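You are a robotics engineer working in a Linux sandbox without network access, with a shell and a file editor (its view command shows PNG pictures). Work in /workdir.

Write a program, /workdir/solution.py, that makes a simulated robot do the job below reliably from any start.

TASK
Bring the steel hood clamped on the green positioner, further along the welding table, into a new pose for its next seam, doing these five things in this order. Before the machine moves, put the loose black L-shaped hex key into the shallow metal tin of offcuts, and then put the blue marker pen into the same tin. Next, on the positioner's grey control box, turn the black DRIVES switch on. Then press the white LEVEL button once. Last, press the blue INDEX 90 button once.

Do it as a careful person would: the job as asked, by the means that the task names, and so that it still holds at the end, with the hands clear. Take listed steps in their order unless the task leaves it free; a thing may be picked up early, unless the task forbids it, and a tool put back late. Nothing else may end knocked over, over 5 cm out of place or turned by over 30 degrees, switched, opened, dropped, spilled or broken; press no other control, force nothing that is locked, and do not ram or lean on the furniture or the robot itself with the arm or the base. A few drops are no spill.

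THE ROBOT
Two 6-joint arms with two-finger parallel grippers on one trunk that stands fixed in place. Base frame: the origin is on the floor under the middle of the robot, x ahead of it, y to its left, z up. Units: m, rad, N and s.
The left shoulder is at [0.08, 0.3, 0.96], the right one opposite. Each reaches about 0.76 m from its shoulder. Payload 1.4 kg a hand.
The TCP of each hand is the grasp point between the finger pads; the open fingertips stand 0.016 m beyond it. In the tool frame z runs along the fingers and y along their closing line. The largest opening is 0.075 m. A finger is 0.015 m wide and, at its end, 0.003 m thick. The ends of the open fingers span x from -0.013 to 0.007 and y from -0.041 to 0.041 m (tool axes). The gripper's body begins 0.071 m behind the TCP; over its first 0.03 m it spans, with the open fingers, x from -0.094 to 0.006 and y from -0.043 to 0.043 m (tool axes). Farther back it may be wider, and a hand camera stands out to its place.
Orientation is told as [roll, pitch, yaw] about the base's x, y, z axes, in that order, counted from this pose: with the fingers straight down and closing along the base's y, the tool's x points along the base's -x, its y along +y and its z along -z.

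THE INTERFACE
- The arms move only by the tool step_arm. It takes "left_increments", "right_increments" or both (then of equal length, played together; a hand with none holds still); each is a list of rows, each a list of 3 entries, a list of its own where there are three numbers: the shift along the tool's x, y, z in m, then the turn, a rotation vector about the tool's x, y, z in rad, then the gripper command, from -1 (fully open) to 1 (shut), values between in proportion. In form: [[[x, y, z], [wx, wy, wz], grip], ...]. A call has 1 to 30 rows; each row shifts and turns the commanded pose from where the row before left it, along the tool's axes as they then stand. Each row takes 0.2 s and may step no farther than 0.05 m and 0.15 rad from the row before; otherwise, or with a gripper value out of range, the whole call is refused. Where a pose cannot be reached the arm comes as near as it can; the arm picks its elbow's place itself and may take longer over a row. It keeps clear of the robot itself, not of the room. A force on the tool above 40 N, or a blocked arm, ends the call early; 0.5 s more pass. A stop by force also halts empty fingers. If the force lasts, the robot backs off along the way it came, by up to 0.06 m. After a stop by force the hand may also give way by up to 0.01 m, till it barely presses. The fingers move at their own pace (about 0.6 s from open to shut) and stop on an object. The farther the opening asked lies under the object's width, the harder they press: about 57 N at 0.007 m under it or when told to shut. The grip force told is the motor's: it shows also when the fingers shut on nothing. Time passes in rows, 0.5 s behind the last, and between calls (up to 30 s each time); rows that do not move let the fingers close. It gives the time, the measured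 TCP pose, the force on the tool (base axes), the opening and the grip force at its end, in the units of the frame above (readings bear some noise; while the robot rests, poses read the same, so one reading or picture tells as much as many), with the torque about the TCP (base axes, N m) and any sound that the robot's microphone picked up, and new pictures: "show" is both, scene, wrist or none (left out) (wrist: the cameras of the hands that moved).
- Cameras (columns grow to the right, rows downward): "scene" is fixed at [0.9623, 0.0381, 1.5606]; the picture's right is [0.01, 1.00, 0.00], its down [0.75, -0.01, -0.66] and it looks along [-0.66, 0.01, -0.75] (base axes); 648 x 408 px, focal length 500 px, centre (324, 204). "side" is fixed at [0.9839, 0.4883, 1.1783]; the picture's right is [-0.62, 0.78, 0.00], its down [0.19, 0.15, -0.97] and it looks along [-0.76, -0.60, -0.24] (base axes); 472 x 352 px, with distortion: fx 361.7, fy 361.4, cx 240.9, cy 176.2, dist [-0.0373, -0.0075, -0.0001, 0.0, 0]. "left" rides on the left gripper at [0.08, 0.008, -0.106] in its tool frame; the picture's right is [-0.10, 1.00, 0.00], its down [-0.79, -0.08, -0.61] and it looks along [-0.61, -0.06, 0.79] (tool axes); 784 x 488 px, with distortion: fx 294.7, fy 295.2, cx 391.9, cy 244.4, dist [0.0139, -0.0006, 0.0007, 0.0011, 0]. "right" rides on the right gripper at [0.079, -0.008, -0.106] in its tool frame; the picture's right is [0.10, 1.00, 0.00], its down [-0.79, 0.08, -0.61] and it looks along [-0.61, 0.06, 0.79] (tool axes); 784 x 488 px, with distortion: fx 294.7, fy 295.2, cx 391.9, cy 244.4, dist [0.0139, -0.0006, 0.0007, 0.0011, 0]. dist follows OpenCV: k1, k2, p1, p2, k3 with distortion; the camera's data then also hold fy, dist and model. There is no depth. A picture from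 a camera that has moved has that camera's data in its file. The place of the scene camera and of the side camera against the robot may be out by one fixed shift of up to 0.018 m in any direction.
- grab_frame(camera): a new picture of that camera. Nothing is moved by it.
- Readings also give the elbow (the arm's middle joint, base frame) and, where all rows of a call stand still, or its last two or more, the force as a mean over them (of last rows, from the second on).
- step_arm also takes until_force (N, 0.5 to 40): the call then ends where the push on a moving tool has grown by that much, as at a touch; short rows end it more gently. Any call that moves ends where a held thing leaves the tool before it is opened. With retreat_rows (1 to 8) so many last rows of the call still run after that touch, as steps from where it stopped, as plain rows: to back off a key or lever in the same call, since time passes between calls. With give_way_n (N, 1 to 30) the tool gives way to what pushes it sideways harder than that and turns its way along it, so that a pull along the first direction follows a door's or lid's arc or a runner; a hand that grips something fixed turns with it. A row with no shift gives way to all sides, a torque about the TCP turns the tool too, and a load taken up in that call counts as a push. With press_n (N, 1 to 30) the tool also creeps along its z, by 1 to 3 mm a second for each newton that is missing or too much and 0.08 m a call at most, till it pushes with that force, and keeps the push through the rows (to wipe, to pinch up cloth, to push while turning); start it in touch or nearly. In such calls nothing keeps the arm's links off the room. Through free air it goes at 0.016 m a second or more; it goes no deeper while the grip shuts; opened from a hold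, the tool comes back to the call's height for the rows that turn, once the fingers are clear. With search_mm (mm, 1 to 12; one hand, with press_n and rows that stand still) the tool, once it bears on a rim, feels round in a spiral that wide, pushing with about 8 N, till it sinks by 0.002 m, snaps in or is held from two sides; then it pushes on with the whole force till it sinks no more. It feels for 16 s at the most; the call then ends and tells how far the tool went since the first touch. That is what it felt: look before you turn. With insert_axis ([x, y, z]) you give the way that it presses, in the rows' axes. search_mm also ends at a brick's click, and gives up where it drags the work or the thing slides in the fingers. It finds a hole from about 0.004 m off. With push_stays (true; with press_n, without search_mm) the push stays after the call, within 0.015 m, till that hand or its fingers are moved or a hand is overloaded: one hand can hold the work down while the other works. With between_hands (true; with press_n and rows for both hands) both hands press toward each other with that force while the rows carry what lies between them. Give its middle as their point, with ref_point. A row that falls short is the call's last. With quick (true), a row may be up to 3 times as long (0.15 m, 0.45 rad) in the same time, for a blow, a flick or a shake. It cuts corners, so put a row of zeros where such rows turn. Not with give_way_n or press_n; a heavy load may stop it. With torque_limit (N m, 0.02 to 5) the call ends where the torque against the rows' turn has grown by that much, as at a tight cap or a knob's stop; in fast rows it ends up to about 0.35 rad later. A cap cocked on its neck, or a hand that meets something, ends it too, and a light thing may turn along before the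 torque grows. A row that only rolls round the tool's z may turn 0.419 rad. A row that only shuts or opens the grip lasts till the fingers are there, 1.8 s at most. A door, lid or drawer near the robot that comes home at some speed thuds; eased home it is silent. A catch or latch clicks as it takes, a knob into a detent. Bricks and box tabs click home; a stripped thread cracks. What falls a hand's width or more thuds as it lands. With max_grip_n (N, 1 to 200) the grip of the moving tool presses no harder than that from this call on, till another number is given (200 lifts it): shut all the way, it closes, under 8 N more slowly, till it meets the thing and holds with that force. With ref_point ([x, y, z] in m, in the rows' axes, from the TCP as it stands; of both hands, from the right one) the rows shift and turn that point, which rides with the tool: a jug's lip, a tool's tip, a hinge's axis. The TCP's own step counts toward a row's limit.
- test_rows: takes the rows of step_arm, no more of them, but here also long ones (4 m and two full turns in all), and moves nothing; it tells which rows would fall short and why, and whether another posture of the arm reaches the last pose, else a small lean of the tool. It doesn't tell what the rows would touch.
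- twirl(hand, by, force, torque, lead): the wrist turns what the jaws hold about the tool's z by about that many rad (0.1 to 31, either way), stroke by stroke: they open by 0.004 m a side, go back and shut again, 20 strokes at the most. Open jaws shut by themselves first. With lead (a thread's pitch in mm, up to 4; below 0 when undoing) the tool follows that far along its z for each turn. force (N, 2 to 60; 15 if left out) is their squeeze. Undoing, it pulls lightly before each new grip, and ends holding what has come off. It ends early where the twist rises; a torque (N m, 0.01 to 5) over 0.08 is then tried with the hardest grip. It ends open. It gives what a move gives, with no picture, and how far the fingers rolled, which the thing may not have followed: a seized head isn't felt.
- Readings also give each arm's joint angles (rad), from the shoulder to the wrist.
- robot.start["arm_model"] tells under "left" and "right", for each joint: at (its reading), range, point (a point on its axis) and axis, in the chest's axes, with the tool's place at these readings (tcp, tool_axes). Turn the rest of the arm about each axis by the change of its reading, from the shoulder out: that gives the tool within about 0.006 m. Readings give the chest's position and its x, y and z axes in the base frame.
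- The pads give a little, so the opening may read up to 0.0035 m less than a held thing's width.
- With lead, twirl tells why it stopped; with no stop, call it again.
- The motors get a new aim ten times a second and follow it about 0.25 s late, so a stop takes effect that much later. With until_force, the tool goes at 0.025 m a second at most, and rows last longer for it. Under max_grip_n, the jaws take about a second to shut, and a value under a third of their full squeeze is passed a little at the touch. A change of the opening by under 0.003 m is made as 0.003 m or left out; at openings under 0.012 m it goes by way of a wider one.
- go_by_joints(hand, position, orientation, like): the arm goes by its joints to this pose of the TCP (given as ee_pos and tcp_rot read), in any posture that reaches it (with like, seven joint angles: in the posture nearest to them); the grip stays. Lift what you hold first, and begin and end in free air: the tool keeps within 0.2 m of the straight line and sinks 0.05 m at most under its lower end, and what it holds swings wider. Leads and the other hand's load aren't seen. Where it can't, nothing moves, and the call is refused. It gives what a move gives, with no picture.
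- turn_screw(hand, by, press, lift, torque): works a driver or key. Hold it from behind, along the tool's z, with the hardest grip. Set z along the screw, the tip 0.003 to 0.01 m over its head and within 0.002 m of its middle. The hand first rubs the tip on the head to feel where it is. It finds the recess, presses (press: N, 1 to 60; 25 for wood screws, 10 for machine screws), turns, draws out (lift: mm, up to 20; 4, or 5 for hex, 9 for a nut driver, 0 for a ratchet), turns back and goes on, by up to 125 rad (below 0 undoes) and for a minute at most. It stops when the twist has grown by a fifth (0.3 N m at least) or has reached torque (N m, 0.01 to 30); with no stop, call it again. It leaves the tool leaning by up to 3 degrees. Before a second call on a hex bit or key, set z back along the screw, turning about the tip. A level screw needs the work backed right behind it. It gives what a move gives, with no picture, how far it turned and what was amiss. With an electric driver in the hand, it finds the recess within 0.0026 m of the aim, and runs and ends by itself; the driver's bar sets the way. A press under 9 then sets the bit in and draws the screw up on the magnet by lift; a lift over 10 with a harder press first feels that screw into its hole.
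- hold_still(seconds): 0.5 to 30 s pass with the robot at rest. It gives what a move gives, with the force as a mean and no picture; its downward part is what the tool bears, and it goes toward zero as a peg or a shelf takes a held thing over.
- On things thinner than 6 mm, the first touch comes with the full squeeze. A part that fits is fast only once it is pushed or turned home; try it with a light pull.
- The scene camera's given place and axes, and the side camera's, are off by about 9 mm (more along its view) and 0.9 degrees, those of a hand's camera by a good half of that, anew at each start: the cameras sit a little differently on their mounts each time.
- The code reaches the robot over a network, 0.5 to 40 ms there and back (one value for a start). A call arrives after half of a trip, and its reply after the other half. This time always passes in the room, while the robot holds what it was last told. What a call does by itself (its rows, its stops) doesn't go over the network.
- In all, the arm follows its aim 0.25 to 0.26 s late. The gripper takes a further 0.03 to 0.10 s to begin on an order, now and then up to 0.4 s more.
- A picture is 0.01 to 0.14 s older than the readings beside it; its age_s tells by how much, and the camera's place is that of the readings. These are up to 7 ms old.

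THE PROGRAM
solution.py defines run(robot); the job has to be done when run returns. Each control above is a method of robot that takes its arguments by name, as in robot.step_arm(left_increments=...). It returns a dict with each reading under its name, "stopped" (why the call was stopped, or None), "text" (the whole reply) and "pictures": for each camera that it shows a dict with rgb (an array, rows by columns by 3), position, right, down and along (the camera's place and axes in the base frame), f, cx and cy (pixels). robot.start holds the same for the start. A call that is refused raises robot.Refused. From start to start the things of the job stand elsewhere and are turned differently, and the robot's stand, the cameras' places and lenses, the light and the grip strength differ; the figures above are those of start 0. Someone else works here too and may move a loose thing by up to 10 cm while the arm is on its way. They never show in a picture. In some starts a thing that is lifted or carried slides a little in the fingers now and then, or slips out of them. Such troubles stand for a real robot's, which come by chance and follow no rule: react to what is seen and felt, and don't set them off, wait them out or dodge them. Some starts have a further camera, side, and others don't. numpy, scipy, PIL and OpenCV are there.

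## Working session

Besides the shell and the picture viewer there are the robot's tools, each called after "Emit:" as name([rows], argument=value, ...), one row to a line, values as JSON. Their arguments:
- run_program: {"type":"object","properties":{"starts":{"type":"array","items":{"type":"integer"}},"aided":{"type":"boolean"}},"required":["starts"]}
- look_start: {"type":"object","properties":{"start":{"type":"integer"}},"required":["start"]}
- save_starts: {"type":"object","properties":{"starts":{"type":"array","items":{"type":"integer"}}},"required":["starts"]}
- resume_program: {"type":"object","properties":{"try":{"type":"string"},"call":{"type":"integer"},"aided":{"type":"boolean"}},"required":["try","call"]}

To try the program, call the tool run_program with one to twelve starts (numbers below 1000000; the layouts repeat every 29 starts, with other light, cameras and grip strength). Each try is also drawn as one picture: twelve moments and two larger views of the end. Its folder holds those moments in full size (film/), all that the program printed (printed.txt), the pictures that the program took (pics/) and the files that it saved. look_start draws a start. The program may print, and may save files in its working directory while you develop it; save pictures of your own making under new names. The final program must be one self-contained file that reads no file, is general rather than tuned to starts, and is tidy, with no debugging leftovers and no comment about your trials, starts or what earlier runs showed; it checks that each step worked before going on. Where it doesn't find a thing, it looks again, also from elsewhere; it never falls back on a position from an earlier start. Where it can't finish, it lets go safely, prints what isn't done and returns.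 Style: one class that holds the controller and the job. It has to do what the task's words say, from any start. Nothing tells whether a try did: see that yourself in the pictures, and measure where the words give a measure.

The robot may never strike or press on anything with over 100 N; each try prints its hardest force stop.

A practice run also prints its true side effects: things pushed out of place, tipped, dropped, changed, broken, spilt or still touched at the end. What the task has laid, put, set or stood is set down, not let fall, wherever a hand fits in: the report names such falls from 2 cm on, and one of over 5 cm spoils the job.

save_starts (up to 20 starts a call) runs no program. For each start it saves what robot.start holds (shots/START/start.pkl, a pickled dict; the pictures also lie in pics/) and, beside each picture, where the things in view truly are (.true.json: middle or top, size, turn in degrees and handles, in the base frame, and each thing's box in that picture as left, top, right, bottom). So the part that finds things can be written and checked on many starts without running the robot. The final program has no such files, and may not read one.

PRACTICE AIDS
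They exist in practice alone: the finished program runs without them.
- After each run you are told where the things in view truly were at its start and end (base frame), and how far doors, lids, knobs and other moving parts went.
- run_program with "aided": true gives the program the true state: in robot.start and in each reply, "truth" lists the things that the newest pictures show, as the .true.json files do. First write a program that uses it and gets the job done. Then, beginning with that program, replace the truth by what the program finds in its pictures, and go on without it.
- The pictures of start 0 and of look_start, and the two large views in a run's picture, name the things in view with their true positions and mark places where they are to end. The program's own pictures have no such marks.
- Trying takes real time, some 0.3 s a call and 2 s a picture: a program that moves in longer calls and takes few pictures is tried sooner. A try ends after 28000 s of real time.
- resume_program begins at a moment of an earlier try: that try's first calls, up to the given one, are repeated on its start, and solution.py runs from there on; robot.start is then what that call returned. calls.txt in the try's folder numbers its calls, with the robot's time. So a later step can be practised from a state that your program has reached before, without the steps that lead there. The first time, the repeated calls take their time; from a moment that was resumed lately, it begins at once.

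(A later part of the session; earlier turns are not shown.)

```bash
cd /workdir; cat dev/src/d_job.py
```

```text
# ---------------------------------------------------------------------------------------------------- the job

TRANSIT_FLOOR = 0.848
WORK_AREA, PANEL_AREA = (0.2, 0.72, -0.42, 0.45), (0.5, 0.86, -0.26, 0.3)
SEEDS = [np.zeros(3), *circle(0, 0.006, 5)[1:], *circle(0, 0.013, 9)[1:]]
SLIDES = sorted(([shift, 0, 0, 0, swing] for shift, swing in product(0.009 * np.arange(-3, 4), 0.2 * np.arange(-2, 3))),
                key=lambda slide: norm(np.divide(slide, HELD_DOUBT[:5])))
DISPLAY = np.mgrid[-0.011:0.0231:0.001, -0.148:-0.0539:0.001, :1].reshape(3, 35, 95).transpose(1, 2, 0)


def around(point, span):
    return point[0] - span, point[0] + span, point[1] - span, point[1] + span


def alike(first, second, least):
    return np.corrcoef(first.ravel(), second.ravel())[0, 1] > least


class Job:
    """The controller of both arms, and the five steps. A setback is raised as RuntimeError."""

    def __init__(self, robot):
        self.robot = robot
        self.arms = {side: make_arm(side, robot.start) for side in SIDES}
        self.belief = first_belief()
        self.clicks = self.setbacks = 0
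        self.lifted = set()
        self.chance = np.random.default_rng(0)
        self.read(robot.start)
        for arm in self.arms.values():
            arm.command = tool_pose(arm, arm.joints)

    # ------------------------------------------------------------------------------------------------ moving

    def read(self, reply):
        self.reply = reply
        self.clicks += any(line.startswith('heard') and 'click' in line for line in reply['text'].splitlines())
        for side, arm in self.arms.items():
            rotation = Rotation.from_euler('xyz', reply[f'{side}_tcp_rot']).as_matrix() @ FINGERS_DOWN
            arm.joints = joints_for(arm, frame(reply[f'{side}_ee_pos'], rotation))
            arm.width, arm.upthrust = reply[f'{side}_width'], reply[f'{side}_wrist_force'][2]

    def believe(self, belief):
        self.belief = belief
        for side, arm in self.arms.items():
            arm.offsets = belief.mean[SLOTS[side][:6]]

    def scatter(self, count):
        """Random extra costs after a setback, so that the next attempt differs from the last."""
        return 0.4 * min(self.setbacks, 3) * self.chance.random(count)

    def where(self, name):
        return thing_pose(self.belief, name)

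    @staticmethod
    def tool(arm):
        return tool_pose(arm, arm.joints + arm.offsets)

    def play(self, arm, commands):
        """Sends commanded poses as rows."""
        rows, grip = [], float(np.clip(1 - 2 * arm.opening / WIDEST, -1, 1))
        for command in commands:
            step = inv(arm.command) @ command
            shift, twist = step[:3, 3], turn_vector(step[:3, :3])
            count = int(max(norm(shift) / 0.048, norm(twist) / 0.145)) + 1
            rows += [[(shift @ turn(twist * done / count) / count).tolist(), (twist / count).tolist(), grip]
                     for done in range(count)]
            arm.command = command
        for first in range(0, len(rows), 30):
            self.read(self.robot.step_arm(**{f'{arm.side}_increments': rows[first:first + 30]}))
            if self.reply['stopped'] or 'out of reach' in self.reply['text']:
                arm.command = tool_pose(arm, arm.joints)
                raise RuntimeError(f"the {arm.side} arm stopped early ({self.reply['stopped'] or 'out of reach'})")

    def follow(self, arm, path, in_air=True):
        """Runs through corrected joint angles, each joint led by the lag that friction gives it in that direction."""
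        goals, commands = np.array(path) - arm.offsets, []
        for before, goal in zip([arm.joints, *goals], goals):
            arm.rising = np.where(abs(goal - before) > 0.001, goal > before, arm.rising)
            commands.append(tool_pose(arm, goal + arm.lead[arm.rising, range(6)]))
        self.play(arm, commands)
        if in_air:
            arm.lead[arm.rising, range(6)] += np.clip(goals[-1] - arm.joints, -0.02, 0.02) * [.8, .8, .6, .6, .7, .7]
            arm.lead = np.clip(arm.lead, -0.06, 0.06)

    def line(self, arm, goal, pace=0.012):
        """Joint angles along the straight way from the tool to a goal, at most a pace apart."""
        start = self.tool(arm)
        change = np.r_[goal[:3, 3] - start[:3, 3], turn_vector(goal[:3, :3] @ start[:3, :3].T)]
        count = int(max(norm(change[:3]), 0.2 * norm(change[3:])) / pace) + 1
        return joints_for(arm, np.array([nudged(start, change * (done + 1) / count) for done in range(count)]))

    def move(self, arm, goal, tolerance):
        """Goes straight to a pose, then corrects until the fingertips are there within a tolerance."""
        for _ in range(8):
            self.follow(arm, self.line(arm, goal, 0.008))
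            tool = self.tool(arm)
            miss = norm(((goal - tool) @ [0, 0, TIP, 1])[:3] * [1, 1, 0.6])
            if miss < tolerance and angle_between(goal, tool) < 12 * tolerance:
                return
            if miss > 0.02:
                raise RuntimeError(f'the {arm.side} arm is held up')

    def rise(self, arm, height):
        self.follow(arm, self.line(arm, raised(self.tool(arm), height)), in_air=False)

    def grip(self, arm, opening):
        if arm.opening != opening:
            arm.opening = opening
            self.play(arm, [arm.command] * 2)

    def bulk(self, arm):
        """Points over the hand and what it holds, in the tool frame."""
        load = [carried(self.where(arm.load), BODIES[arm.load])] if arm.load else []
        return np.vstack([*hand_parts(max(arm.width, arm.opening)), *load])

    def travel(self, arm, goal, margin=0.025):
        """Goes to a pose by the joints, lifted at the shoulder as far as it takes to pass over everything."""
        start, end, bulk = arm.joints + arm.offsets, joints_for(arm, goal), self.bulk(arm)
        for slope, lift in product((0.015, 0.004), np.arange(0, 0.5, 0.03)):
            corners, path = [start, start - lift * np.eye(6)[1], end - lift * np.eye(6)[1], end], [start]
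            for a, b in zip(corners, corners[1:]):
                count = int(np.ceil(norm((b - a) * [0.6, 0.6, 0.4, 0.3, 0.3, 0.25]) / 0.03))
                path += list(np.linspace(a, b, count + 1)[1:])
            points = carried(np.array([tool_pose(arm, joints) for joints in path]), bulk)
            gaps = np.minimum(clearance(self.belief, points), points[..., 2].min(1) - TRANSIT_FLOOR)
            ramp = slope * np.arange(len(gaps))
            if (gaps > np.minimum(margin, np.minimum(gaps[0] + ramp, gaps[-1] + ramp[::-1])) - 0.003).all():
                return self.follow(arm, path[1:] or path)
        raise RuntimeError(f'the {arm.side} arm finds no clear way')

    def park(self, but=None):
        """Takes the hands out of the way, to either side."""
        for arm in self.arms.values():
            azimuth = 0.6 * np.sign(arm.base[1])
            goal = frame(arm.base + turn(azimuth * Z) @ [0.25, 0, 0.02], attitude(azimuth, 0.1, 0))
            if arm is not but and not arm.load and norm(goal[:3, 3] - self.tool(arm)[:3, 3]) > 0.05:
                self.travel(arm, goal, margin=0.05)

    def approach(self, arm, name, plan, heights):
        """Comes down over a goal in stages, looking at the thing from each and planning anew. Gives the goal."""
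        goal = plan()
        for height in heights:
            if height == heights[0]:
                self.travel(arm, raised(goal, height))
            else:
                self.move(arm, raised(goal, height), 0.003)
            if not self.track(self.look(arm), name):
                raise RuntimeError(f'the {name} is not where it was')
            before, goal = goal, plan()
            if norm(goal[:3, 3] - before[:3, 3]) > 0.025 or angle_between(goal, before) > 0.3:
                raise RuntimeError(f'the {name} lies otherwise than planned for')
        return goal

    # ------------------------------------------------------------------------------------------------ seeing

    def picture(self, camera):
        return self.robot.grab_frame(camera=camera)['pictures'][camera]

    def hiding(self, view, names):
        """The view with the named things masked out where they are believed to be."""
        for name in names:
            if name in self.belief.poses:
                relative = inv(camera_pose(view, self.belief.mean, name in self.belief.held)) @ self.where(name)
                view = without(view, carried(relative, BODIES[name]))
        return view

    def adopt(self, fits, least_match, least_seen):
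        """Believes the first of some fits that is beyond doubt, or else the likeliest that is good enough."""
        best, best_rank = None, -np.inf
        for belief, fit in fits:
            worth = fit.match * min(fit.seen / least_seen, 1) ** 2
            if worth > least_match and fit.strain < 5:
                rank = worth - 0.04 * fit.strain ** 2
                if worth > 0.8 or rank > best_rank:
                    best, best_rank = belief, rank
                if worth > 0.8:
                    break
        if best:
            self.believe(best)
        return bool(best)

    def fits_nearby(self, view, name, seeds=SEEDS):
        """Fits of a thing that start at and round the place where it is believed to be."""
        if name in self.belief.poses:
            in_tin = name in self.lifted and over_tin(self.belief, self.where(name)[None, :3, 3])
            view = self.hiding(view, () if in_tin or name in self.belief.held else THINGS[name].hidden_by)
            belief = loosened(self.belief, SLOTS[name], PLACE_DOUBT)
            for seed, reaches in product(seeds, searches(view)):
                yield fit_outline(belief, view, name, reaches, seed)

    def fits_within(self, view, name, area):
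        """Fits of a thing at the likeliest places in an area, on the table and, once it was lifted, in the tin."""
        thing, camera = THINGS[name], camera_pose(view, self.belief.mean)
        layers = [(self.hiding(view, thing.hidden_by), area, 0, LYING_DOUBT)]
        if name in self.lifted:
            layers += [(view, around(self.where('tin')[:3, 3], 0.07), height, TUMBLED_DOUBT)
                       for height in (0.012, 0.028, 0.045)]
        for masked, region, height, doubt in layers:
            for error in (0, -0.008, 0.008, -0.016, 0.016) if view.arm and not view.arm.has_seen else (0,):
                for pose in propose(masked, camera, thing, region, thing.level + height + error, 2 if height else 5):
                    belief = supposing(self.belief, name, raised(pose, -error), doubt)
                    for reaches in searches(view):
                        yield fit_outline(belief, masked, name, reaches)

    def track(self, view, name, point=None):
        """Finds a thing in a hand's picture: where it is believed to be, or else round there or round a point."""
        thing, before = THINGS[name], self.belief
        if not self.adopt(self.fits_nearby(view, name), thing.match - 0.1, 0.6 * thing.seen):
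            area = around(self.where(name)[:3, 3] if point is None else point, 0.14)
            if not self.adopt(self.fits_within(view, name, area), thing.match, thing.seen):
                return False
            if name in before.poses:
                # If the arm's own errors explain the shift, the thing has stayed put and the arm is corrected.
                afresh, shift = self.belief, (self.where(name) - thing_pose(before, name))[:3, 3]
                self.believe(before)
                if not self.adopt(self.fits_nearby(view, name, [shift]), thing.match, thing.seen):
                    self.believe(afresh)
        view.arm.has_seen = True
        return True

    def look(self, arm):
        """A picture from a hand at rest, in which the lie of the hand's load is measured and the load masked out."""
        self.belief = loosened(self.belief, SLOTS[arm.side][:6], POSTURE_DOUBT)
        view = hand_view(self.belief, arm, self.picture(arm.side))
        if arm.load:
            self.check_load(arm)
            self.believe(supposing(self.belief, arm.load, self.where(arm.load), HELD_DOUBT, held=True))
            self.adopt(self.fits_nearby(view, arm.load, SLIDES), THINGS[arm.load].match - 0.07, 0.12)
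            view = self.hiding(view, [arm.load])
        return view

    def look_at(self, arm, point):
        """Takes a picture of a point from the viewpoint that is most nearly overhead."""
        self.park(but=arm)
        sight = unit(np.array([-0.28, 0, 1]))
        options = list(product(np.radians(range(-5, 70, 5)), np.radians(range(-100, 101, 25)), (0.28, 0.35)))
        rotations = [attitude(heading(point - arm.base), tilt, roll) for tilt, roll, _ in options]
        poses = np.array([frame(point - rotation @ (MOUNTS[arm.side] + distance * sight), rotation)
                          for rotation, (_, _, distance) in zip(rotations, options)])
        short = np.maximum(0.94 - carried(poses, self.bulk(arm))[..., 2].min(1), 0)
        poses[:, 2, 3] += short
        costs = (rated(self.belief, arm, poses, arm.opening, 0) + np.arccos(-poses[:, 2, :3] @ sight) + 5 * short
                 + 0.1 * norm(joints_for(arm, poses) - arm.joints, axis=1) + 3 * np.array(options)[:, 2]
                 + self.scatter(len(poses)) / 2)
        if costs.min() == np.inf:
            raise RuntimeError(f'the {arm.side} arm has no viewpoint')
        self.travel(arm, poses[costs.argmin()], margin=0.04)
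        return self.look(arm)

    def places_to_look(self, name):
        """Where a thing was last, where the fixed cameras suggest, then all over, from behind the box outward."""
        area = PANEL_AREA if name == 'panel' else WORK_AREA
        if name in self.belief.poses:
            yield self.where(name)[:3, 3]
        self.park()
        for camera in ('scene', 'side'):
            if camera in self.robot.start['pictures']:
                fits = self.fits_within(make_view(camera, self.picture(camera)), name, area)
                for belief, fit in sorted(fits, key=lambda pair: -pair[1].match * min(pair[1].seen, 0.5))[:2]:
                    if fit.match > 0.45:
                        yield thing_pose(belief, name)[:3, 3]
        grid = product(np.arange(area[0] + 0.1, area[1] - 0.05, 0.12), np.arange(area[2] + 0.1, area[3], 0.13))
        hidden = (self.where('panel') @ [-0.2, -0.1, 0, 1])[:2] if 'panel' in self.belief.poses else (0.65, 0)
        for point in sorted(grid, key=lambda point: norm(np.subtract(point, hidden))):
            yield np.array([*point, THINGS[name].level])

    def find(self, name, arm=None):
        """Looks for a thing until a hand's camera has it. Gives that arm."""
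        for point in self.places_to_look(name):
            looker = arm or self.arms['left' if point[1] > 0.06 else 'right']
            view = self.look_at(looker, point + THINGS[name].middle)
            if self.track(view, name, point):
                for other in {'panel', 'tin'} - {name}:
                    self.adopt(self.fits_nearby(view, other, SEEDS[:6]), 0.75, 0.3)
                return looker
        raise RuntimeError(f'the {name} is nowhere to be seen')

    def survey(self):
        """Finds how each hand's camera sits, from the outline of its open fingers; then the panel and the tin."""
        for arm in self.arms.values():
            view = hand_view(self.belief, arm, self.picture(arm.side))
            belief = supposing(self.belief, 'fingers', frame(), [1e-4] * 6, held=True)
            if not self.adopt([fit_outline(belief, view, 'fingers', WIDE_SEARCH)], 0.5, 1):
                self.park()
                raise RuntimeError(f'the {arm.side} camera does not make out its fingers')
        self.find('panel')
        for arm in self.arms.values():
            self.find('tin', arm)
        return True

    def display(self, arm):
        """The panel's display, straightened, once it has stopped changing."""
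        self.find('panel', arm)
        latest = None
        for _ in range(12):
            view, earlier = self.look(arm), latest
            if not self.track(view, 'panel'):
                raise RuntimeError('the panel is out of sight')
            relative = inv(camera_pose(view, self.belief.mean)) @ self.where('panel')
            patch = sample(view.channels[..., GREY], pixels(view, carried(relative, DISPLAY)))
            latest = cv2.GaussianBlur(patch, (0, 0), 1)
            if np.ptp(latest) < 70:
                return None
            if earlier is not None and alike(earlier, latest, 0.97):
                return latest
            self.read(self.robot.hold_still(seconds=1.5))
        raise RuntimeError('the positioner does not come to rest')

    # ------------------------------------------------------------------------------------------------ handling

    def let_go(self, arm, pose, doubt):
        name, arm.load = arm.load, None
        self.believe(supposing(self.belief, name, pose, doubt))

    def check_load(self, arm):
        """Raises a setback if the fingers have lost their load, which is then sought under the hand."""
        name = arm.load
        if name and not LOOSE[name].widths[0] < arm.width < LOOSE[name].widths[1]:
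            pose = self.tool(arm) @ self.where(name)
            flat = turn(heading(pose[:3, 0]) * Z) @ turn(np.pi * X * (pose[2, 2] < 0))
            self.let_go(arm, frame([*pose[:2, 3], THINGS[name].level], flat), LYING_DOUBT)
            self.grip(arm, LOOSE[name].opening)
            raise RuntimeError(f'the {name} is not in the fingers')

    def touch_down(self, arm, goal):
        """Sinks from just above a goal until the fingertips bear on what is under them."""
        self.move(arm, raised(goal, 0.014), 0.0015)
        friction = max(arm.upthrust, 3)
        for depth in (0.003, 0.006, 0.009, 0.012):
            self.follow(arm, self.line(arm, raised(goal, -depth), 0.003), in_air=False)
            if self.tool(arm)[2, 3] < goal[2, 3] - 0.0005 or arm.upthrust > friction + 8:
                break

    def pick(self, arm, name, grasp):
        self.grip(arm, LOOSE[name].opening)
        goal = self.approach(arm, name, lambda: grasp_pose(self.belief, name, grasp), (0.07, 0.028))
        self.touch_down(arm, goal)
        arm.load, arm.picked_at, arm.attempts = name, goal, 0
        self.lifted.add(name)
        self.believe(supposing(self.belief, name, inv(goal) @ self.where(name), HELD_DOUBT, held=True))
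        self.grip(arm, 0)
        self.check_load(arm)
        self.rise(arm, 0.075)
        self.look(arm)

    def release(self, arm, doubt):
        self.check_load(arm)
        self.let_go(arm, raised(self.tool(arm) @ self.where(arm.load), -0.003), doubt)
        self.grip(arm, arm.width + 0.012)
        self.rise(arm, 0.06)

    def put_back(self, arm):
        self.travel(arm, raised(arm.picked_at, 0.06))
        self.move(arm, raised(arm.picked_at, 0.004), 0.003)
        self.release(arm, TUMBLED_DOUBT)

    def place(self, arm):
        def plan():
            poses, costs = placings(self.belief, arm, arm.load, self.where(arm.load))
            if costs.min() == np.inf:
                raise RuntimeError('this grasp does not reach into the tin')
            turning = angle_between(poses, self.tool(arm))
            return poses[(costs + 0.3 * turning + np.where(turning > 0.2, 0.8, 2 * turning)).argmin()]

        goal = self.approach(arm, 'tin', plan, (0.075, 0.045))
        self.move(arm, raised(goal, 0.04), 0.0015)
        self.move(arm, goal, 0.003)
        if self.tool(arm)[2, 3] > goal[2, 3] + 0.012:
            raise RuntimeError(f'the {arm.load} does not go into the tin')
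        self.release(arm, TUMBLED_DOUBT)

    def put_away(self, name):
        """One round toward having a thing in the tin; true once it is seen to lie there."""
        arm = next((arm for arm in self.arms.values() if arm.load), None)
        if arm:
            self.check_load(arm)
            arm.attempts += 1
            if arm.attempts > 2:
                self.put_back(arm)
                return False
            self.find('tin', arm)
        else:
            looker = self.find(name)
            if lies_in_tin(self.belief, name):
                return True
            arm, grasp = best_grasp(self.belief, self.arms.values(), name, self.scatter)
            if arm is not looker:
                self.find(name, arm)
                arm, grasp = best_grasp(self.belief, [arm], name, self.scatter)
            self.pick(arm, name, grasp)
        self.place(arm)
        return False

    # ------------------------------------------------------------------------------------------------ the controls

    def switch_on(self, switch):
        """Pushes the switch's tail round with the shut fingers; true once it is home and the display is lit."""
        stances = np.radians(list(product(range(-10, 41, 5), range(0, 68, 2), (-100, -90, -80))))
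        costs = abs(stances - [0.5, 0, -np.pi / 2]) @ [0.5, 1, 0.5]
        arm, rotation = best_stance(self.belief, list(self.arms.values()), SWITCH_WAY[0], stances, costs, ['switch'])
        was_lit, switch.lit = switch.lit, self.display(arm) is not None
        if switch.lit and (was_lit or self.clicks > switch.clicks):
            return True
        switch.clicks = self.clicks
        axes = turn(heading(self.where('panel')[:3, 3] - arm.base) * Z)
        way = [lambda point=point: on_panel(self.belief, point, rotation, PUSHING_EDGE) for point in SWITCH_WAY]
        self.grip(arm, 0)
        start = self.approach(arm, 'panel', lambda: nudged(way[0](), np.r_[axes @ [0, -0.016, 0.003], 0, 0, 0]),
                              (0.06, 0.025))
        self.move(arm, start, 0.0015)
        self.play(arm, [tool_pose(arm, joints_for(arm, arm.command) + 0.035 * np.eye(6)[0])])
        hold, wind = joints_for(arm, arm.command) - joints_for(arm, way[0]()), np.zeros(3)
        for goal, point in zip(way[1:], SWITCH_WAY[1:]):
            clicks = self.clicks
            for _ in range(4):
                self.play(arm, [tool_pose(arm, joints_for(arm, nudged(goal(), np.r_[axes @ wind, 0, 0, 0])) + hold)])
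                miss = ((goal() - self.tool(arm)) @ [*PUSHING_EDGE, 1])[:3] @ axes
                wind += np.clip(miss * [0.7, 2, 0.7], -0.008, 0.008)
                wind = np.clip(wind, [-0.008, -0.01, -0.01], [0.008, 0.04, 0.005])
                if self.clicks > clicks or abs(miss[0]) < 0.002 and (miss[1] < 0.002 or wind[1] == 0.04):
                    break
            if self.clicks > clicks and point[1] > -0.005:
                break
        self.follow(arm, self.line(arm, nudged(self.tool(arm), np.r_[-0.005, -0.005, 0.004, 0, 0, 0])), in_air=False)
        self.rise(arm, 0.05)
        return False

    def press(self, button, digits):
        """Presses a button unless it has clicked already; true once its digits on the display have changed."""
        arm = self.arms['left' if self.where('panel')[1, 3] + button.place[1] > 0 else 'right']
        outward = unit(((self.where('panel') @ [*button.place, 1])[:3] - arm.base) * [1, 1, 0])
        shown = self.display(arm)
        if shown is None:
            raise RuntimeError('the display is dark')
        if button.shown is None:
            button.shown, button.clicks = shown, self.clicks
        if not alike(shown[:, digits], button.shown[:, digits], 0.85):
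            return True
        if self.clicks > button.clicks:
            raise RuntimeError('the button has clicked, but the display has not changed')
        stances = np.radians(list(product((-15, 0, 15), range(0, 62, 3), range(-110, 111, 10))))
        costs = abs(stances - [0, 0, np.pi / 2]) @ [0.5, 2, 0.1]
        _, rotation = best_stance(self.belief, [arm], button.place + 0.002 * Z, stances + heading(outward) * X, costs,
                                  ['buttons'])
        tip = np.average(tip_corners(0), 0, np.exp((TIP - tip_corners(0) @ rotation[2]) / 0.001))
        self.grip(arm, 0)
        goal = self.approach(arm, 'panel', lambda: on_panel(self.belief, button.place, rotation, tip), (0.05, 0.025))
        per_newton = wind_up(arm, joints_for(arm, goal), tip, -Z)
        self.move(arm, tool_pose(arm, joints_for(arm, goal) - 2 * per_newton), 0.0015)
        if self.clicks == button.clicks:
            # One slow, steadily growing push straight down, so that the button neither bounces nor sheds the finger.
            start = joints_for(arm, arm.command)
            self.play(arm, [tool_pose(arm, start + force * per_newton) for force in range(1, button.force + 1)])
            button.force += 2
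        self.follow(arm, self.line(arm, raised(goal, 0.04), 0.02), in_air=False)
        return False

    # ------------------------------------------------------------------------------------------------ the whole

    def back_off(self):
        """Lifts any hand that is low down straight up."""
        for arm in self.arms.values():
            low = 0.9 - carried(self.tool(arm), self.bulk(arm))[:, 2].min()
            if low > 0.01:
                self.rise(arm, low)

    def insist(self, step, rounds):
        """Repeats a step until it reports that its result has been seen."""
        self.setbacks = 0
        for _ in range(rounds):
            try:
                self.back_off()
                if step():
                    return True
            except (RuntimeError, self.robot.Refused) as setback:
                self.setbacks += 1
                print(f'Setback: {setback}.')
        return False

    def withdraw(self):
        for arm in self.arms.values():
            self.check_load(arm)
            if arm.load:
                self.put_back(arm)
        self.park()
        return True

    def run(self):
        switch = Record(lit=False, clicks=0)
        level, index = (Record(place=place, shown=None, force=13) for place in (LEVEL_BUTTON, INDEX_BUTTON))
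        steps = [('find the control box and the tin', self.survey, 3),
                 ('put the hex key into the tin', lambda: self.put_away('key'), 16),
                 ('put the marker pen into the tin', lambda: self.put_away('marker'), 16),
                 ('turn the DRIVES switch on', lambda: self.switch_on(switch), 8),
                 ('press LEVEL', lambda: self.press(level, np.s_[48:]), 6),
                 ('press INDEX 90', lambda: self.press(index, np.s_[:48]), 6)]
        while steps and self.insist(*steps[0][1:]):
            steps.pop(0)
        undone = [text for text, _, _ in steps] + ([] if self.insist(self.withdraw, 3) else ['take the hands clear'])
        print(f"Not done: {'; '.join(undone)}." if undone else 'All five steps are done.')


def run(robot):
    Job(robot).run()
```

```bash
cd /workdir; cat dev/src/a_geometry.py dev/src/c_plan.py
```

```text
"""Puts the hex key and the marker into the offcut tin, then switches on, levels and indexes the positioner.

The arms are soft, and their readings are off by millimetres and degrees. One Kalman filter therefore holds the
joint offsets, the camera mounts and the places of the things. It is updated by fitting each thing's outline to the
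edges in a picture. Moves are planned in that corrected frame and closed on the readings.
"""
from itertools import chain, product
from types import SimpleNamespace as Record

import cv2
import numpy as np
from numpy.linalg import inv, norm
from scipy.spatial.transform import Rotation

X, Y, Z = np.eye(3)
SIDES = ('left', 'right')

# ---------------------------------------------------------------------------------------------------- frames


def unit(vector):
    return vector / (norm(vector, axis=-1, keepdims=True) + 1e-12)


def turn(vector):
    """Rotation matrix of a rotation vector."""
    return cv2.Rodrigues(np.asarray(vector, float))[0]


def turn_vector(rotation):
    return Rotation.from_matrix(rotation).as_rotvec()


def frame(position=(0, 0, 0), rotation=np.eye(3)):
    pose = np.eye(4)
    pose[:3, :3], pose[:3, 3] = rotation, position
    return pose


def nudged(pose, change):
    """The pose shifted by change[:3] and turned about its own origin by change[3:], in its parent's axes."""
    return frame(pose[:3, 3] + change[:3], turn(change[3:]) @ pose[:3, :3])


def angle_between(poses, pose):
    return norm(turn_vector(poses[..., :3, :3] @ pose[:3, :3].T), axis=-1)


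def raised(poses, height):
    poses = poses.copy()
    poses[..., 2, 3] += height
    return poses


def carried(poses, points):
    """Points given in a frame (or in each of several), in that frame's parent."""
    return points @ np.swapaxes(poses[..., :3, :3], -1, -2) + poses[..., None, :3, 3]


# ---------------------------------------------------------------------------------------------------- the arms

HINGES = np.array([Z, Y, Y, Y, Z, X])
TOOL_ON_FLANGE = np.array([-Z, Y, X]).T
FINGERS_DOWN = np.diag([-1.0, 1.0, -1.0])
FRICTION_LAG = np.array([0.003, 0.012, 0.005, 0.002, 0.003, 0.005])
STIFFNESS = np.array([80, 80, 80, 40, 10, 10])
WIDEST = 0.075
TIP = 0.016


def make_arm(side, start):
    """Link lengths and joint ranges from the robot's own arm model."""
    model, joints = start['arm_model'][side], [0, 1, 3, 4, 5, 6]
    points = np.array(model['point'])[joints] + start['chest position']
    axes = unit(np.array(model['axis'])[joints])
    tool = frame(np.add(model['tcp'], start['chest position']), np.array(model['tool_axes']).T)
    wrist = points[5] + axes[5] * ((points[4] - points[5]) @ axes[5])
    base = np.r_[points[0, :2], points[1, 2]]
    links = norm(np.diff([base, *points[1:4], wrist], axis=0), axis=1)
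    arm = Record(side=side, base=base, links=np.r_[links, 0, 0], wrist=(wrist - tool[:3, 3]) @ tool[:3, :3],
                 opening=WIDEST, load=None, has_seen=False, offsets=np.zeros(6), rising=np.ones(6, int),
                 lead=np.array([-FRICTION_LAG, FRICTION_LAG]))
    angles = joints_for(arm, tool)
    signs = np.sign((axes * np.array([Z, Y, Y, Y, X, -Z])).sum(1))
    travel = np.array(model['range'])[joints] - np.array(model['at'])[joints, None]
    arm.limits = np.sort(angles[:, None] + signs[:, None] * travel)
    return arm


def tool_pose(arm, joints):
    position, rotation = arm.base, np.eye(3)
    for hinge, angle, link in zip(HINGES, joints, arm.links):
        rotation = rotation @ turn(hinge * angle)
        position = position + link * rotation[:, 0]
    rotation = rotation @ TOOL_ON_FLANGE
    return frame(position - rotation @ arm.wrist, rotation)


def joints_for(arm, poses):
    """Joint angles for one tool pose or many; beyond reach the elbow comes out straight."""
    offset, upper, fore, last = arm.links[:4]
    tool_x, tool_y, tool_z = (poses[..., :3, axis] for axis in range(3))
    wrist = poses[..., :3, 3] + poses[..., :3, :3] @ arm.wrist - arm.base
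    azimuth = np.arctan2(wrist[..., 1], wrist[..., 0])
    cos, sin = np.cos(azimuth), np.sin(azimuth)
    dip = np.arctan2(-tool_z[..., 2], tool_z[..., 0] * cos + tool_z[..., 1] * sin)
    swing = np.arcsin(np.clip(tool_z[..., 1] * cos - tool_z[..., 0] * sin, -1, 1))
    up = np.stack([np.sin(dip) * cos, np.sin(dip) * sin, np.cos(dip)], -1)
    roll = np.arctan2((tool_y * up).sum(-1), -(tool_x * up).sum(-1))
    out = norm(wrist[..., :2], axis=-1) - offset - last * np.cos(dip)
    rise = wrist[..., 2] + last * np.sin(dip)
    elbow = np.arccos(np.clip((out ** 2 + rise ** 2 - upper ** 2 - fore ** 2) / (2 * upper * fore), -1, 1))
    shoulder = -np.arctan2(rise, out) - np.arctan2(fore * np.sin(elbow), upper + fore * np.cos(elbow))
    return np.stack([azimuth, shoulder, elbow, dip - shoulder - elbow, swing, roll], -1)


def wind_up(arm, joints, tip, force):
    """How far the soft joints must be commanded on for a point of the tool to push with a force."""
    places = np.array([(tool_pose(arm, joints + step) @ [*tip, 1])[:3] for step in 1e-5 * np.eye(7, 6, -1)])
    return (places[1:] - places[0]) @ force / 1e-5 / STIFFNESS


def joint_room(arm, poses):
    """Radians to spare before the nearest joint limit, counting a nearly straight elbow as one."""
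    joints = joints_for(arm, poses) - arm.offsets
    room = np.minimum(joints - arm.limits[:, 0], arm.limits[:, 1] - joints).min(-1)
    return np.minimum(room, joints[..., 2] - 0.3)


def attitude(azimuth, tilt, roll):
    """Fingers tilted from straight down toward an azimuth, and rolled about themselves."""
    return turn(azimuth * Z) @ turn(-tilt * Y) @ turn(roll * Z) @ FINGERS_DOWN


def hand_parts(opening):
    """Points over the two fingers, the gripper's body and the camera, in the tool frame."""
    depths = np.array([0, 0.005, 0.01, 0.016, 0.023, 0.03, 0.038, 0.046, 0.055, 0.065, 0.075])
    thickness = np.interp(depths, [0, 0.02, 0.04, 0.055], [0.003, 0.007, 0.016, 0.028])
    flare = np.interp(depths, [0, 0.01, 0.035, 0.06], [-0.006, -0.015, -0.034, -0.058])
    finger = np.array([[x, opening / 2 + y, TIP - depth] for depth, thick, back in zip(depths, thickness, flare)
                       for x, y in [(0.006, 0), (0.006, thick), (back / 2, 0.8 * thick), (back, 0.003), (back, 0)]])
    body = np.array(list(product(np.linspace(-0.094, 0.008, 6), np.linspace(-0.045, 0.045, 6), (-0.068, -0.1))))
    camera = np.array(list(product((0.06, 0.08, 0.1), (-0.028, 0, 0.028), (-0.088, -0.13))))
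    return finger, finger * [1, -1, 1], body, camera


# ---------------------------------------------------------------------------------------------------- planning

# Middle x and y, half sizes and top of the box, its row of buttons, the switch and the stop button (panel frame).
PANEL_BLOCKS = {'box': (-0.036, -0.1035, 0.095, 0.145, 0.001), 'buttons': (-0.08, -0.106, 0.013, 0.128, 0.013),
                'switch': (0, 0, 0.017, 0.017, 0.027), 'stop': (0.009, -0.203, 0.025, 0.025, 0.042)}
BODIES = {'panel': block(-0.13, 0.057, -0.247, 0.04, 0, 0),
          'tin': block(-0.07, 0.07, -0.05, 0.05, -0.044, 0),
          'key': np.array([point + KEY_RADIUS * side for a, b in zip(KEY_AXIS, KEY_AXIS[1:])
                           for point in np.linspace(a, b, 4) for side in (X, -X, Y, -Y, Z, -Z)]),
          'marker': np.array([point + x * X for x in np.linspace(-MARKER_HALF, MARKER_HALF, 9)
                              for point in circle(0, MARKER_RADIUS, 8)[1:, ::-1]])}

# sites: point, direction and cost of each place to grip; leans: sideways tilts of the hand (degrees) and their cost;
# slants: degrees to the tin's long side at which the thing fits in; release: height of its underside when let go.
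LOOSE = {
    'key': Record(sites=[([0.005, -0.0155, 0], X, 0), ([-0.022, -0.0155, 0], X, 0.3), ([0.045, 0.007, 0], Y, 0.4)],
                  radius=KEY_RADIUS, opening=0.028, widths=(0.0012, 0.008), leans=(0, -8, 8), lean_cost=8,
                  slants=(0, -15, 15, -30, 30), shifts=(0, -0.01, 0.01), release=0.815),
    'marker': Record(sites=[([0, 0, 0], X, 0), ([-0.025, 0, 0], X, 0.4)],
                     radius=MARKER_RADIUS, opening=0.04, widths=(0.012, 0.022), leans=(0, -10, 10, -20, 20),
                     lean_cost=1.5, slants=(-31, 31), shifts=(0,), release=0.818),
}

# The edge of the shut fingers pushes the switch's tail round along this way (panel frame).
PUSHING_EDGE = np.array([0.0065, 0, TIP])
SWITCH_WAY = 0.001 * np.c_[[-1.5, -3, -5, -7, -9, -11, -12, -11.5, -10, -8.5, -6],
                           [-8, -6.5, -6.2, -5.8, -5.3, -4, -1, 3, 5.5, 7.5, 10], np.full(11, 14)]


def outside(beyond):
    """Distance to a block from how far a point lies beyond each of its faces; negative inside."""
    return norm(np.maximum(beyond, 0), axis=-1) + np.minimum(beyond.max(-1), 0)


def clearance(belief, points, ignore=()):
    """The least distance from each set of points to the control box, the tin's walls and the lying marker."""
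    gaps = [np.ones(points.shape[:-1])]
    local = {name: carried(inv(thing_pose(belief, name)), points) for name in ('panel', 'tin', 'marker')
             if name in belief.poses and name not in belief.held and name not in ignore}
    if 'panel' in local:
        flat, height = local['panel'][..., :2], local['panel'][..., 2:]
        gaps += [outside(np.concatenate([abs(flat - size[:2]) - size[2:4], height - size[4]], -1))
                 for name, size in PANEL_BLOCKS.items() if name not in ignore]
    if 'tin' in local:
        wall = abs(outside(abs(local['tin'][..., :2]) - TIN_HALF)) - 0.0015
        gaps.append(outside(np.stack([wall, local['tin'][..., 2]], -1)))
    if 'marker' in local:
        gaps.append(outside(abs(local['marker']) - [MARKER_HALF, MARKER_RADIUS, MARKER_RADIUS]))
    return np.min(gaps, 0).min(-1)


def rated(belief, arm, poses, opening, hover, ignore=()):
    """A cost for each tool pose, from the joints' room there and higher up and from the hand's clearance."""
    room = np.minimum(joint_room(arm, poses), joint_room(arm, raised(poses, hover)))
    costs, usable = np.full(len(poses), np.inf), room > 0.05
    left, right, body, camera = hand_parts(opening)
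    points = carried(poses[usable], np.r_[left, right, body, camera])
    gap = np.minimum(clearance(belief, points, ignore), points[:, 2 * len(left):, 2].min(1) - TABLE - 0.01)
    cramp = 3 * np.maximum(0.3 - room[usable], 0) + 70 * np.maximum(0.02 - gap, 0)
    costs[usable] = np.where(gap > 0.003, cramp, np.inf)
    return costs


def over_tin(belief, points, margin=0):
    return (abs(carried(inv(thing_pose(belief, 'tin')), points)[:, :2]) < TIN_HALF + margin).all()


def lies_in_tin(belief, name):
    body = carried(thing_pose(belief, name), BODIES[name])
    return over_tin(belief, body, 0.013) and body[:, 2].mean() < THINGS['tin'].level - 0.009


def heading(vector):
    return np.arctan2(vector[1], vector[0])


def straddling(yaw, pitch, lean):
    """Fingers that close across a direction, pitched along it and leaning to one side."""
    return turn(yaw * Z) @ turn(-pitch * Y) @ turn(lean * X) @ FINGERS_DOWN


def tip_corners(opening):
    return np.array(list(product((-0.006, 0.0065), (-0.003 - opening / 2, 0.003 + opening / 2), [TIP])))


def grasp_pose(belief, name, grasp):
    """The tool pose at which the fingers hold a thing, their lowest corner level with its underside."""
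    (site, axis, _), flip, pitch, lean = grasp
    pose, radius = thing_pose(belief, name), LOOSE[name].radius
    rotation = straddling(heading(pose[:3, :3] @ axis) + flip, pitch, lean)
    along = -0.004 * np.clip(rotation[2, 0] / 0.3, -1, 1)
    depth = (radius + (tip_corners(2 * radius) @ rotation[2]).min() - along * rotation[2, 0]) / rotation[2, 2]
    return frame((pose @ [*site, 1])[:3] - rotation @ [along, 0, depth], rotation)


def placings(belief, arm, name, in_hand):
    """Tool poses that lay a held thing into the tin, and their costs."""
    loose, tin, body = LOOSE[name], thing_pose(belief, 'tin'), carried(in_hand, BODIES[name])
    middle = in_hand[:3, 3]
    stances = [straddling(0, *angles) for angles in np.radians(list(product(range(-45, 46, 5), range(-30, 31, 10))))]
    poses, costs, spans = [], [], np.array([np.ptp(body @ stance[2]) for stance in stances])
    for stance, slope in zip(stances, spans - spans.min()):
        if slope > 0.02:
            continue
        for slant, flip, shift in product(np.radians(loose.slants), (0, np.pi), loose.shifts):
            rotation = turn((heading(tin[:3, 0]) + slant + flip - heading(stance @ in_hand[:3, 0])) * Z) @ stance
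            position = tin[:3, 3] + shift * tin[:3, 0] - rotation @ middle
            position[2] = loose.release - (np.r_[body, tip_corners(0.02)] @ rotation[2]).min()
            poses.append(frame(position, rotation))
            costs.append(50 * slope + abs(stance[2, 1]) + 0.4 * abs(slant) + 10 * abs(shift))
    poses = np.array(poses)
    return poses, costs + rated(belief, arm, poses, 2 * loose.radius + 0.012, 0.07, [name])


def best_grasp(belief, arms, name, scatter):
    """The arm and the grasp that suit both the pick and the way into the tin."""
    loose, options = LOOSE[name], []
    grasps = list(product(loose.sites, (0, np.pi), np.radians(range(-40, 41, 5)), np.radians(loose.leans)))
    poses = np.array([grasp_pose(belief, name, grasp) for grasp in grasps])
    awkward = np.array([site[2] + 2 * pitch ** 2 + loose.lean_cost * abs(lean) for site, _, pitch, lean in grasps])
    for arm in arms:
        costs = awkward + rated(belief, arm, poses, loose.opening, 0.07, [name]) + scatter(len(poses))
        options += [(cost, arm, grasp, pose) for cost, grasp, pose in zip(costs, grasps, poses) if cost < np.inf]
    least, best = np.inf, None
    for cost, arm, grasp, pose in sorted(options, key=lambda option: option[0])[:80]:
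        if cost < least - 0.2:
            cost += placings(belief, arm, name, inv(pose) @ thing_pose(belief, name))[1].min()
            least, best = min((least, best), (cost, (arm, grasp)), key=lambda pair: pair[0])
    if best is None:
        raise RuntimeError(f'no hand can take the {name} to the tin')
    return best


def on_panel(belief, point, rotation, tip):
    """The tool pose that brings a point of the fingers to a point of the panel."""
    return frame((thing_pose(belief, 'panel') @ [*point, 1])[:3] - rotation @ tip, rotation)


def best_stance(belief, arms, point, stances, costs, ignore):
    """The arm and the attitude of the shut fingers (azimuth, tilt, roll) that suit a point of the panel best."""
    poses = np.array([on_panel(belief, point, attitude(*stance), TIP * Z) for stance in stances])
    costs = np.array([costs + rated(belief, arm, poses, 0, 0.03, ignore) for arm in arms])
    if costs.min() == np.inf:
        raise RuntimeError('no hand reaches that control')
    which, stance = np.unravel_index(costs.argmin(), costs.shape)
    return arms[which], poses[stance, :3, :3]
```

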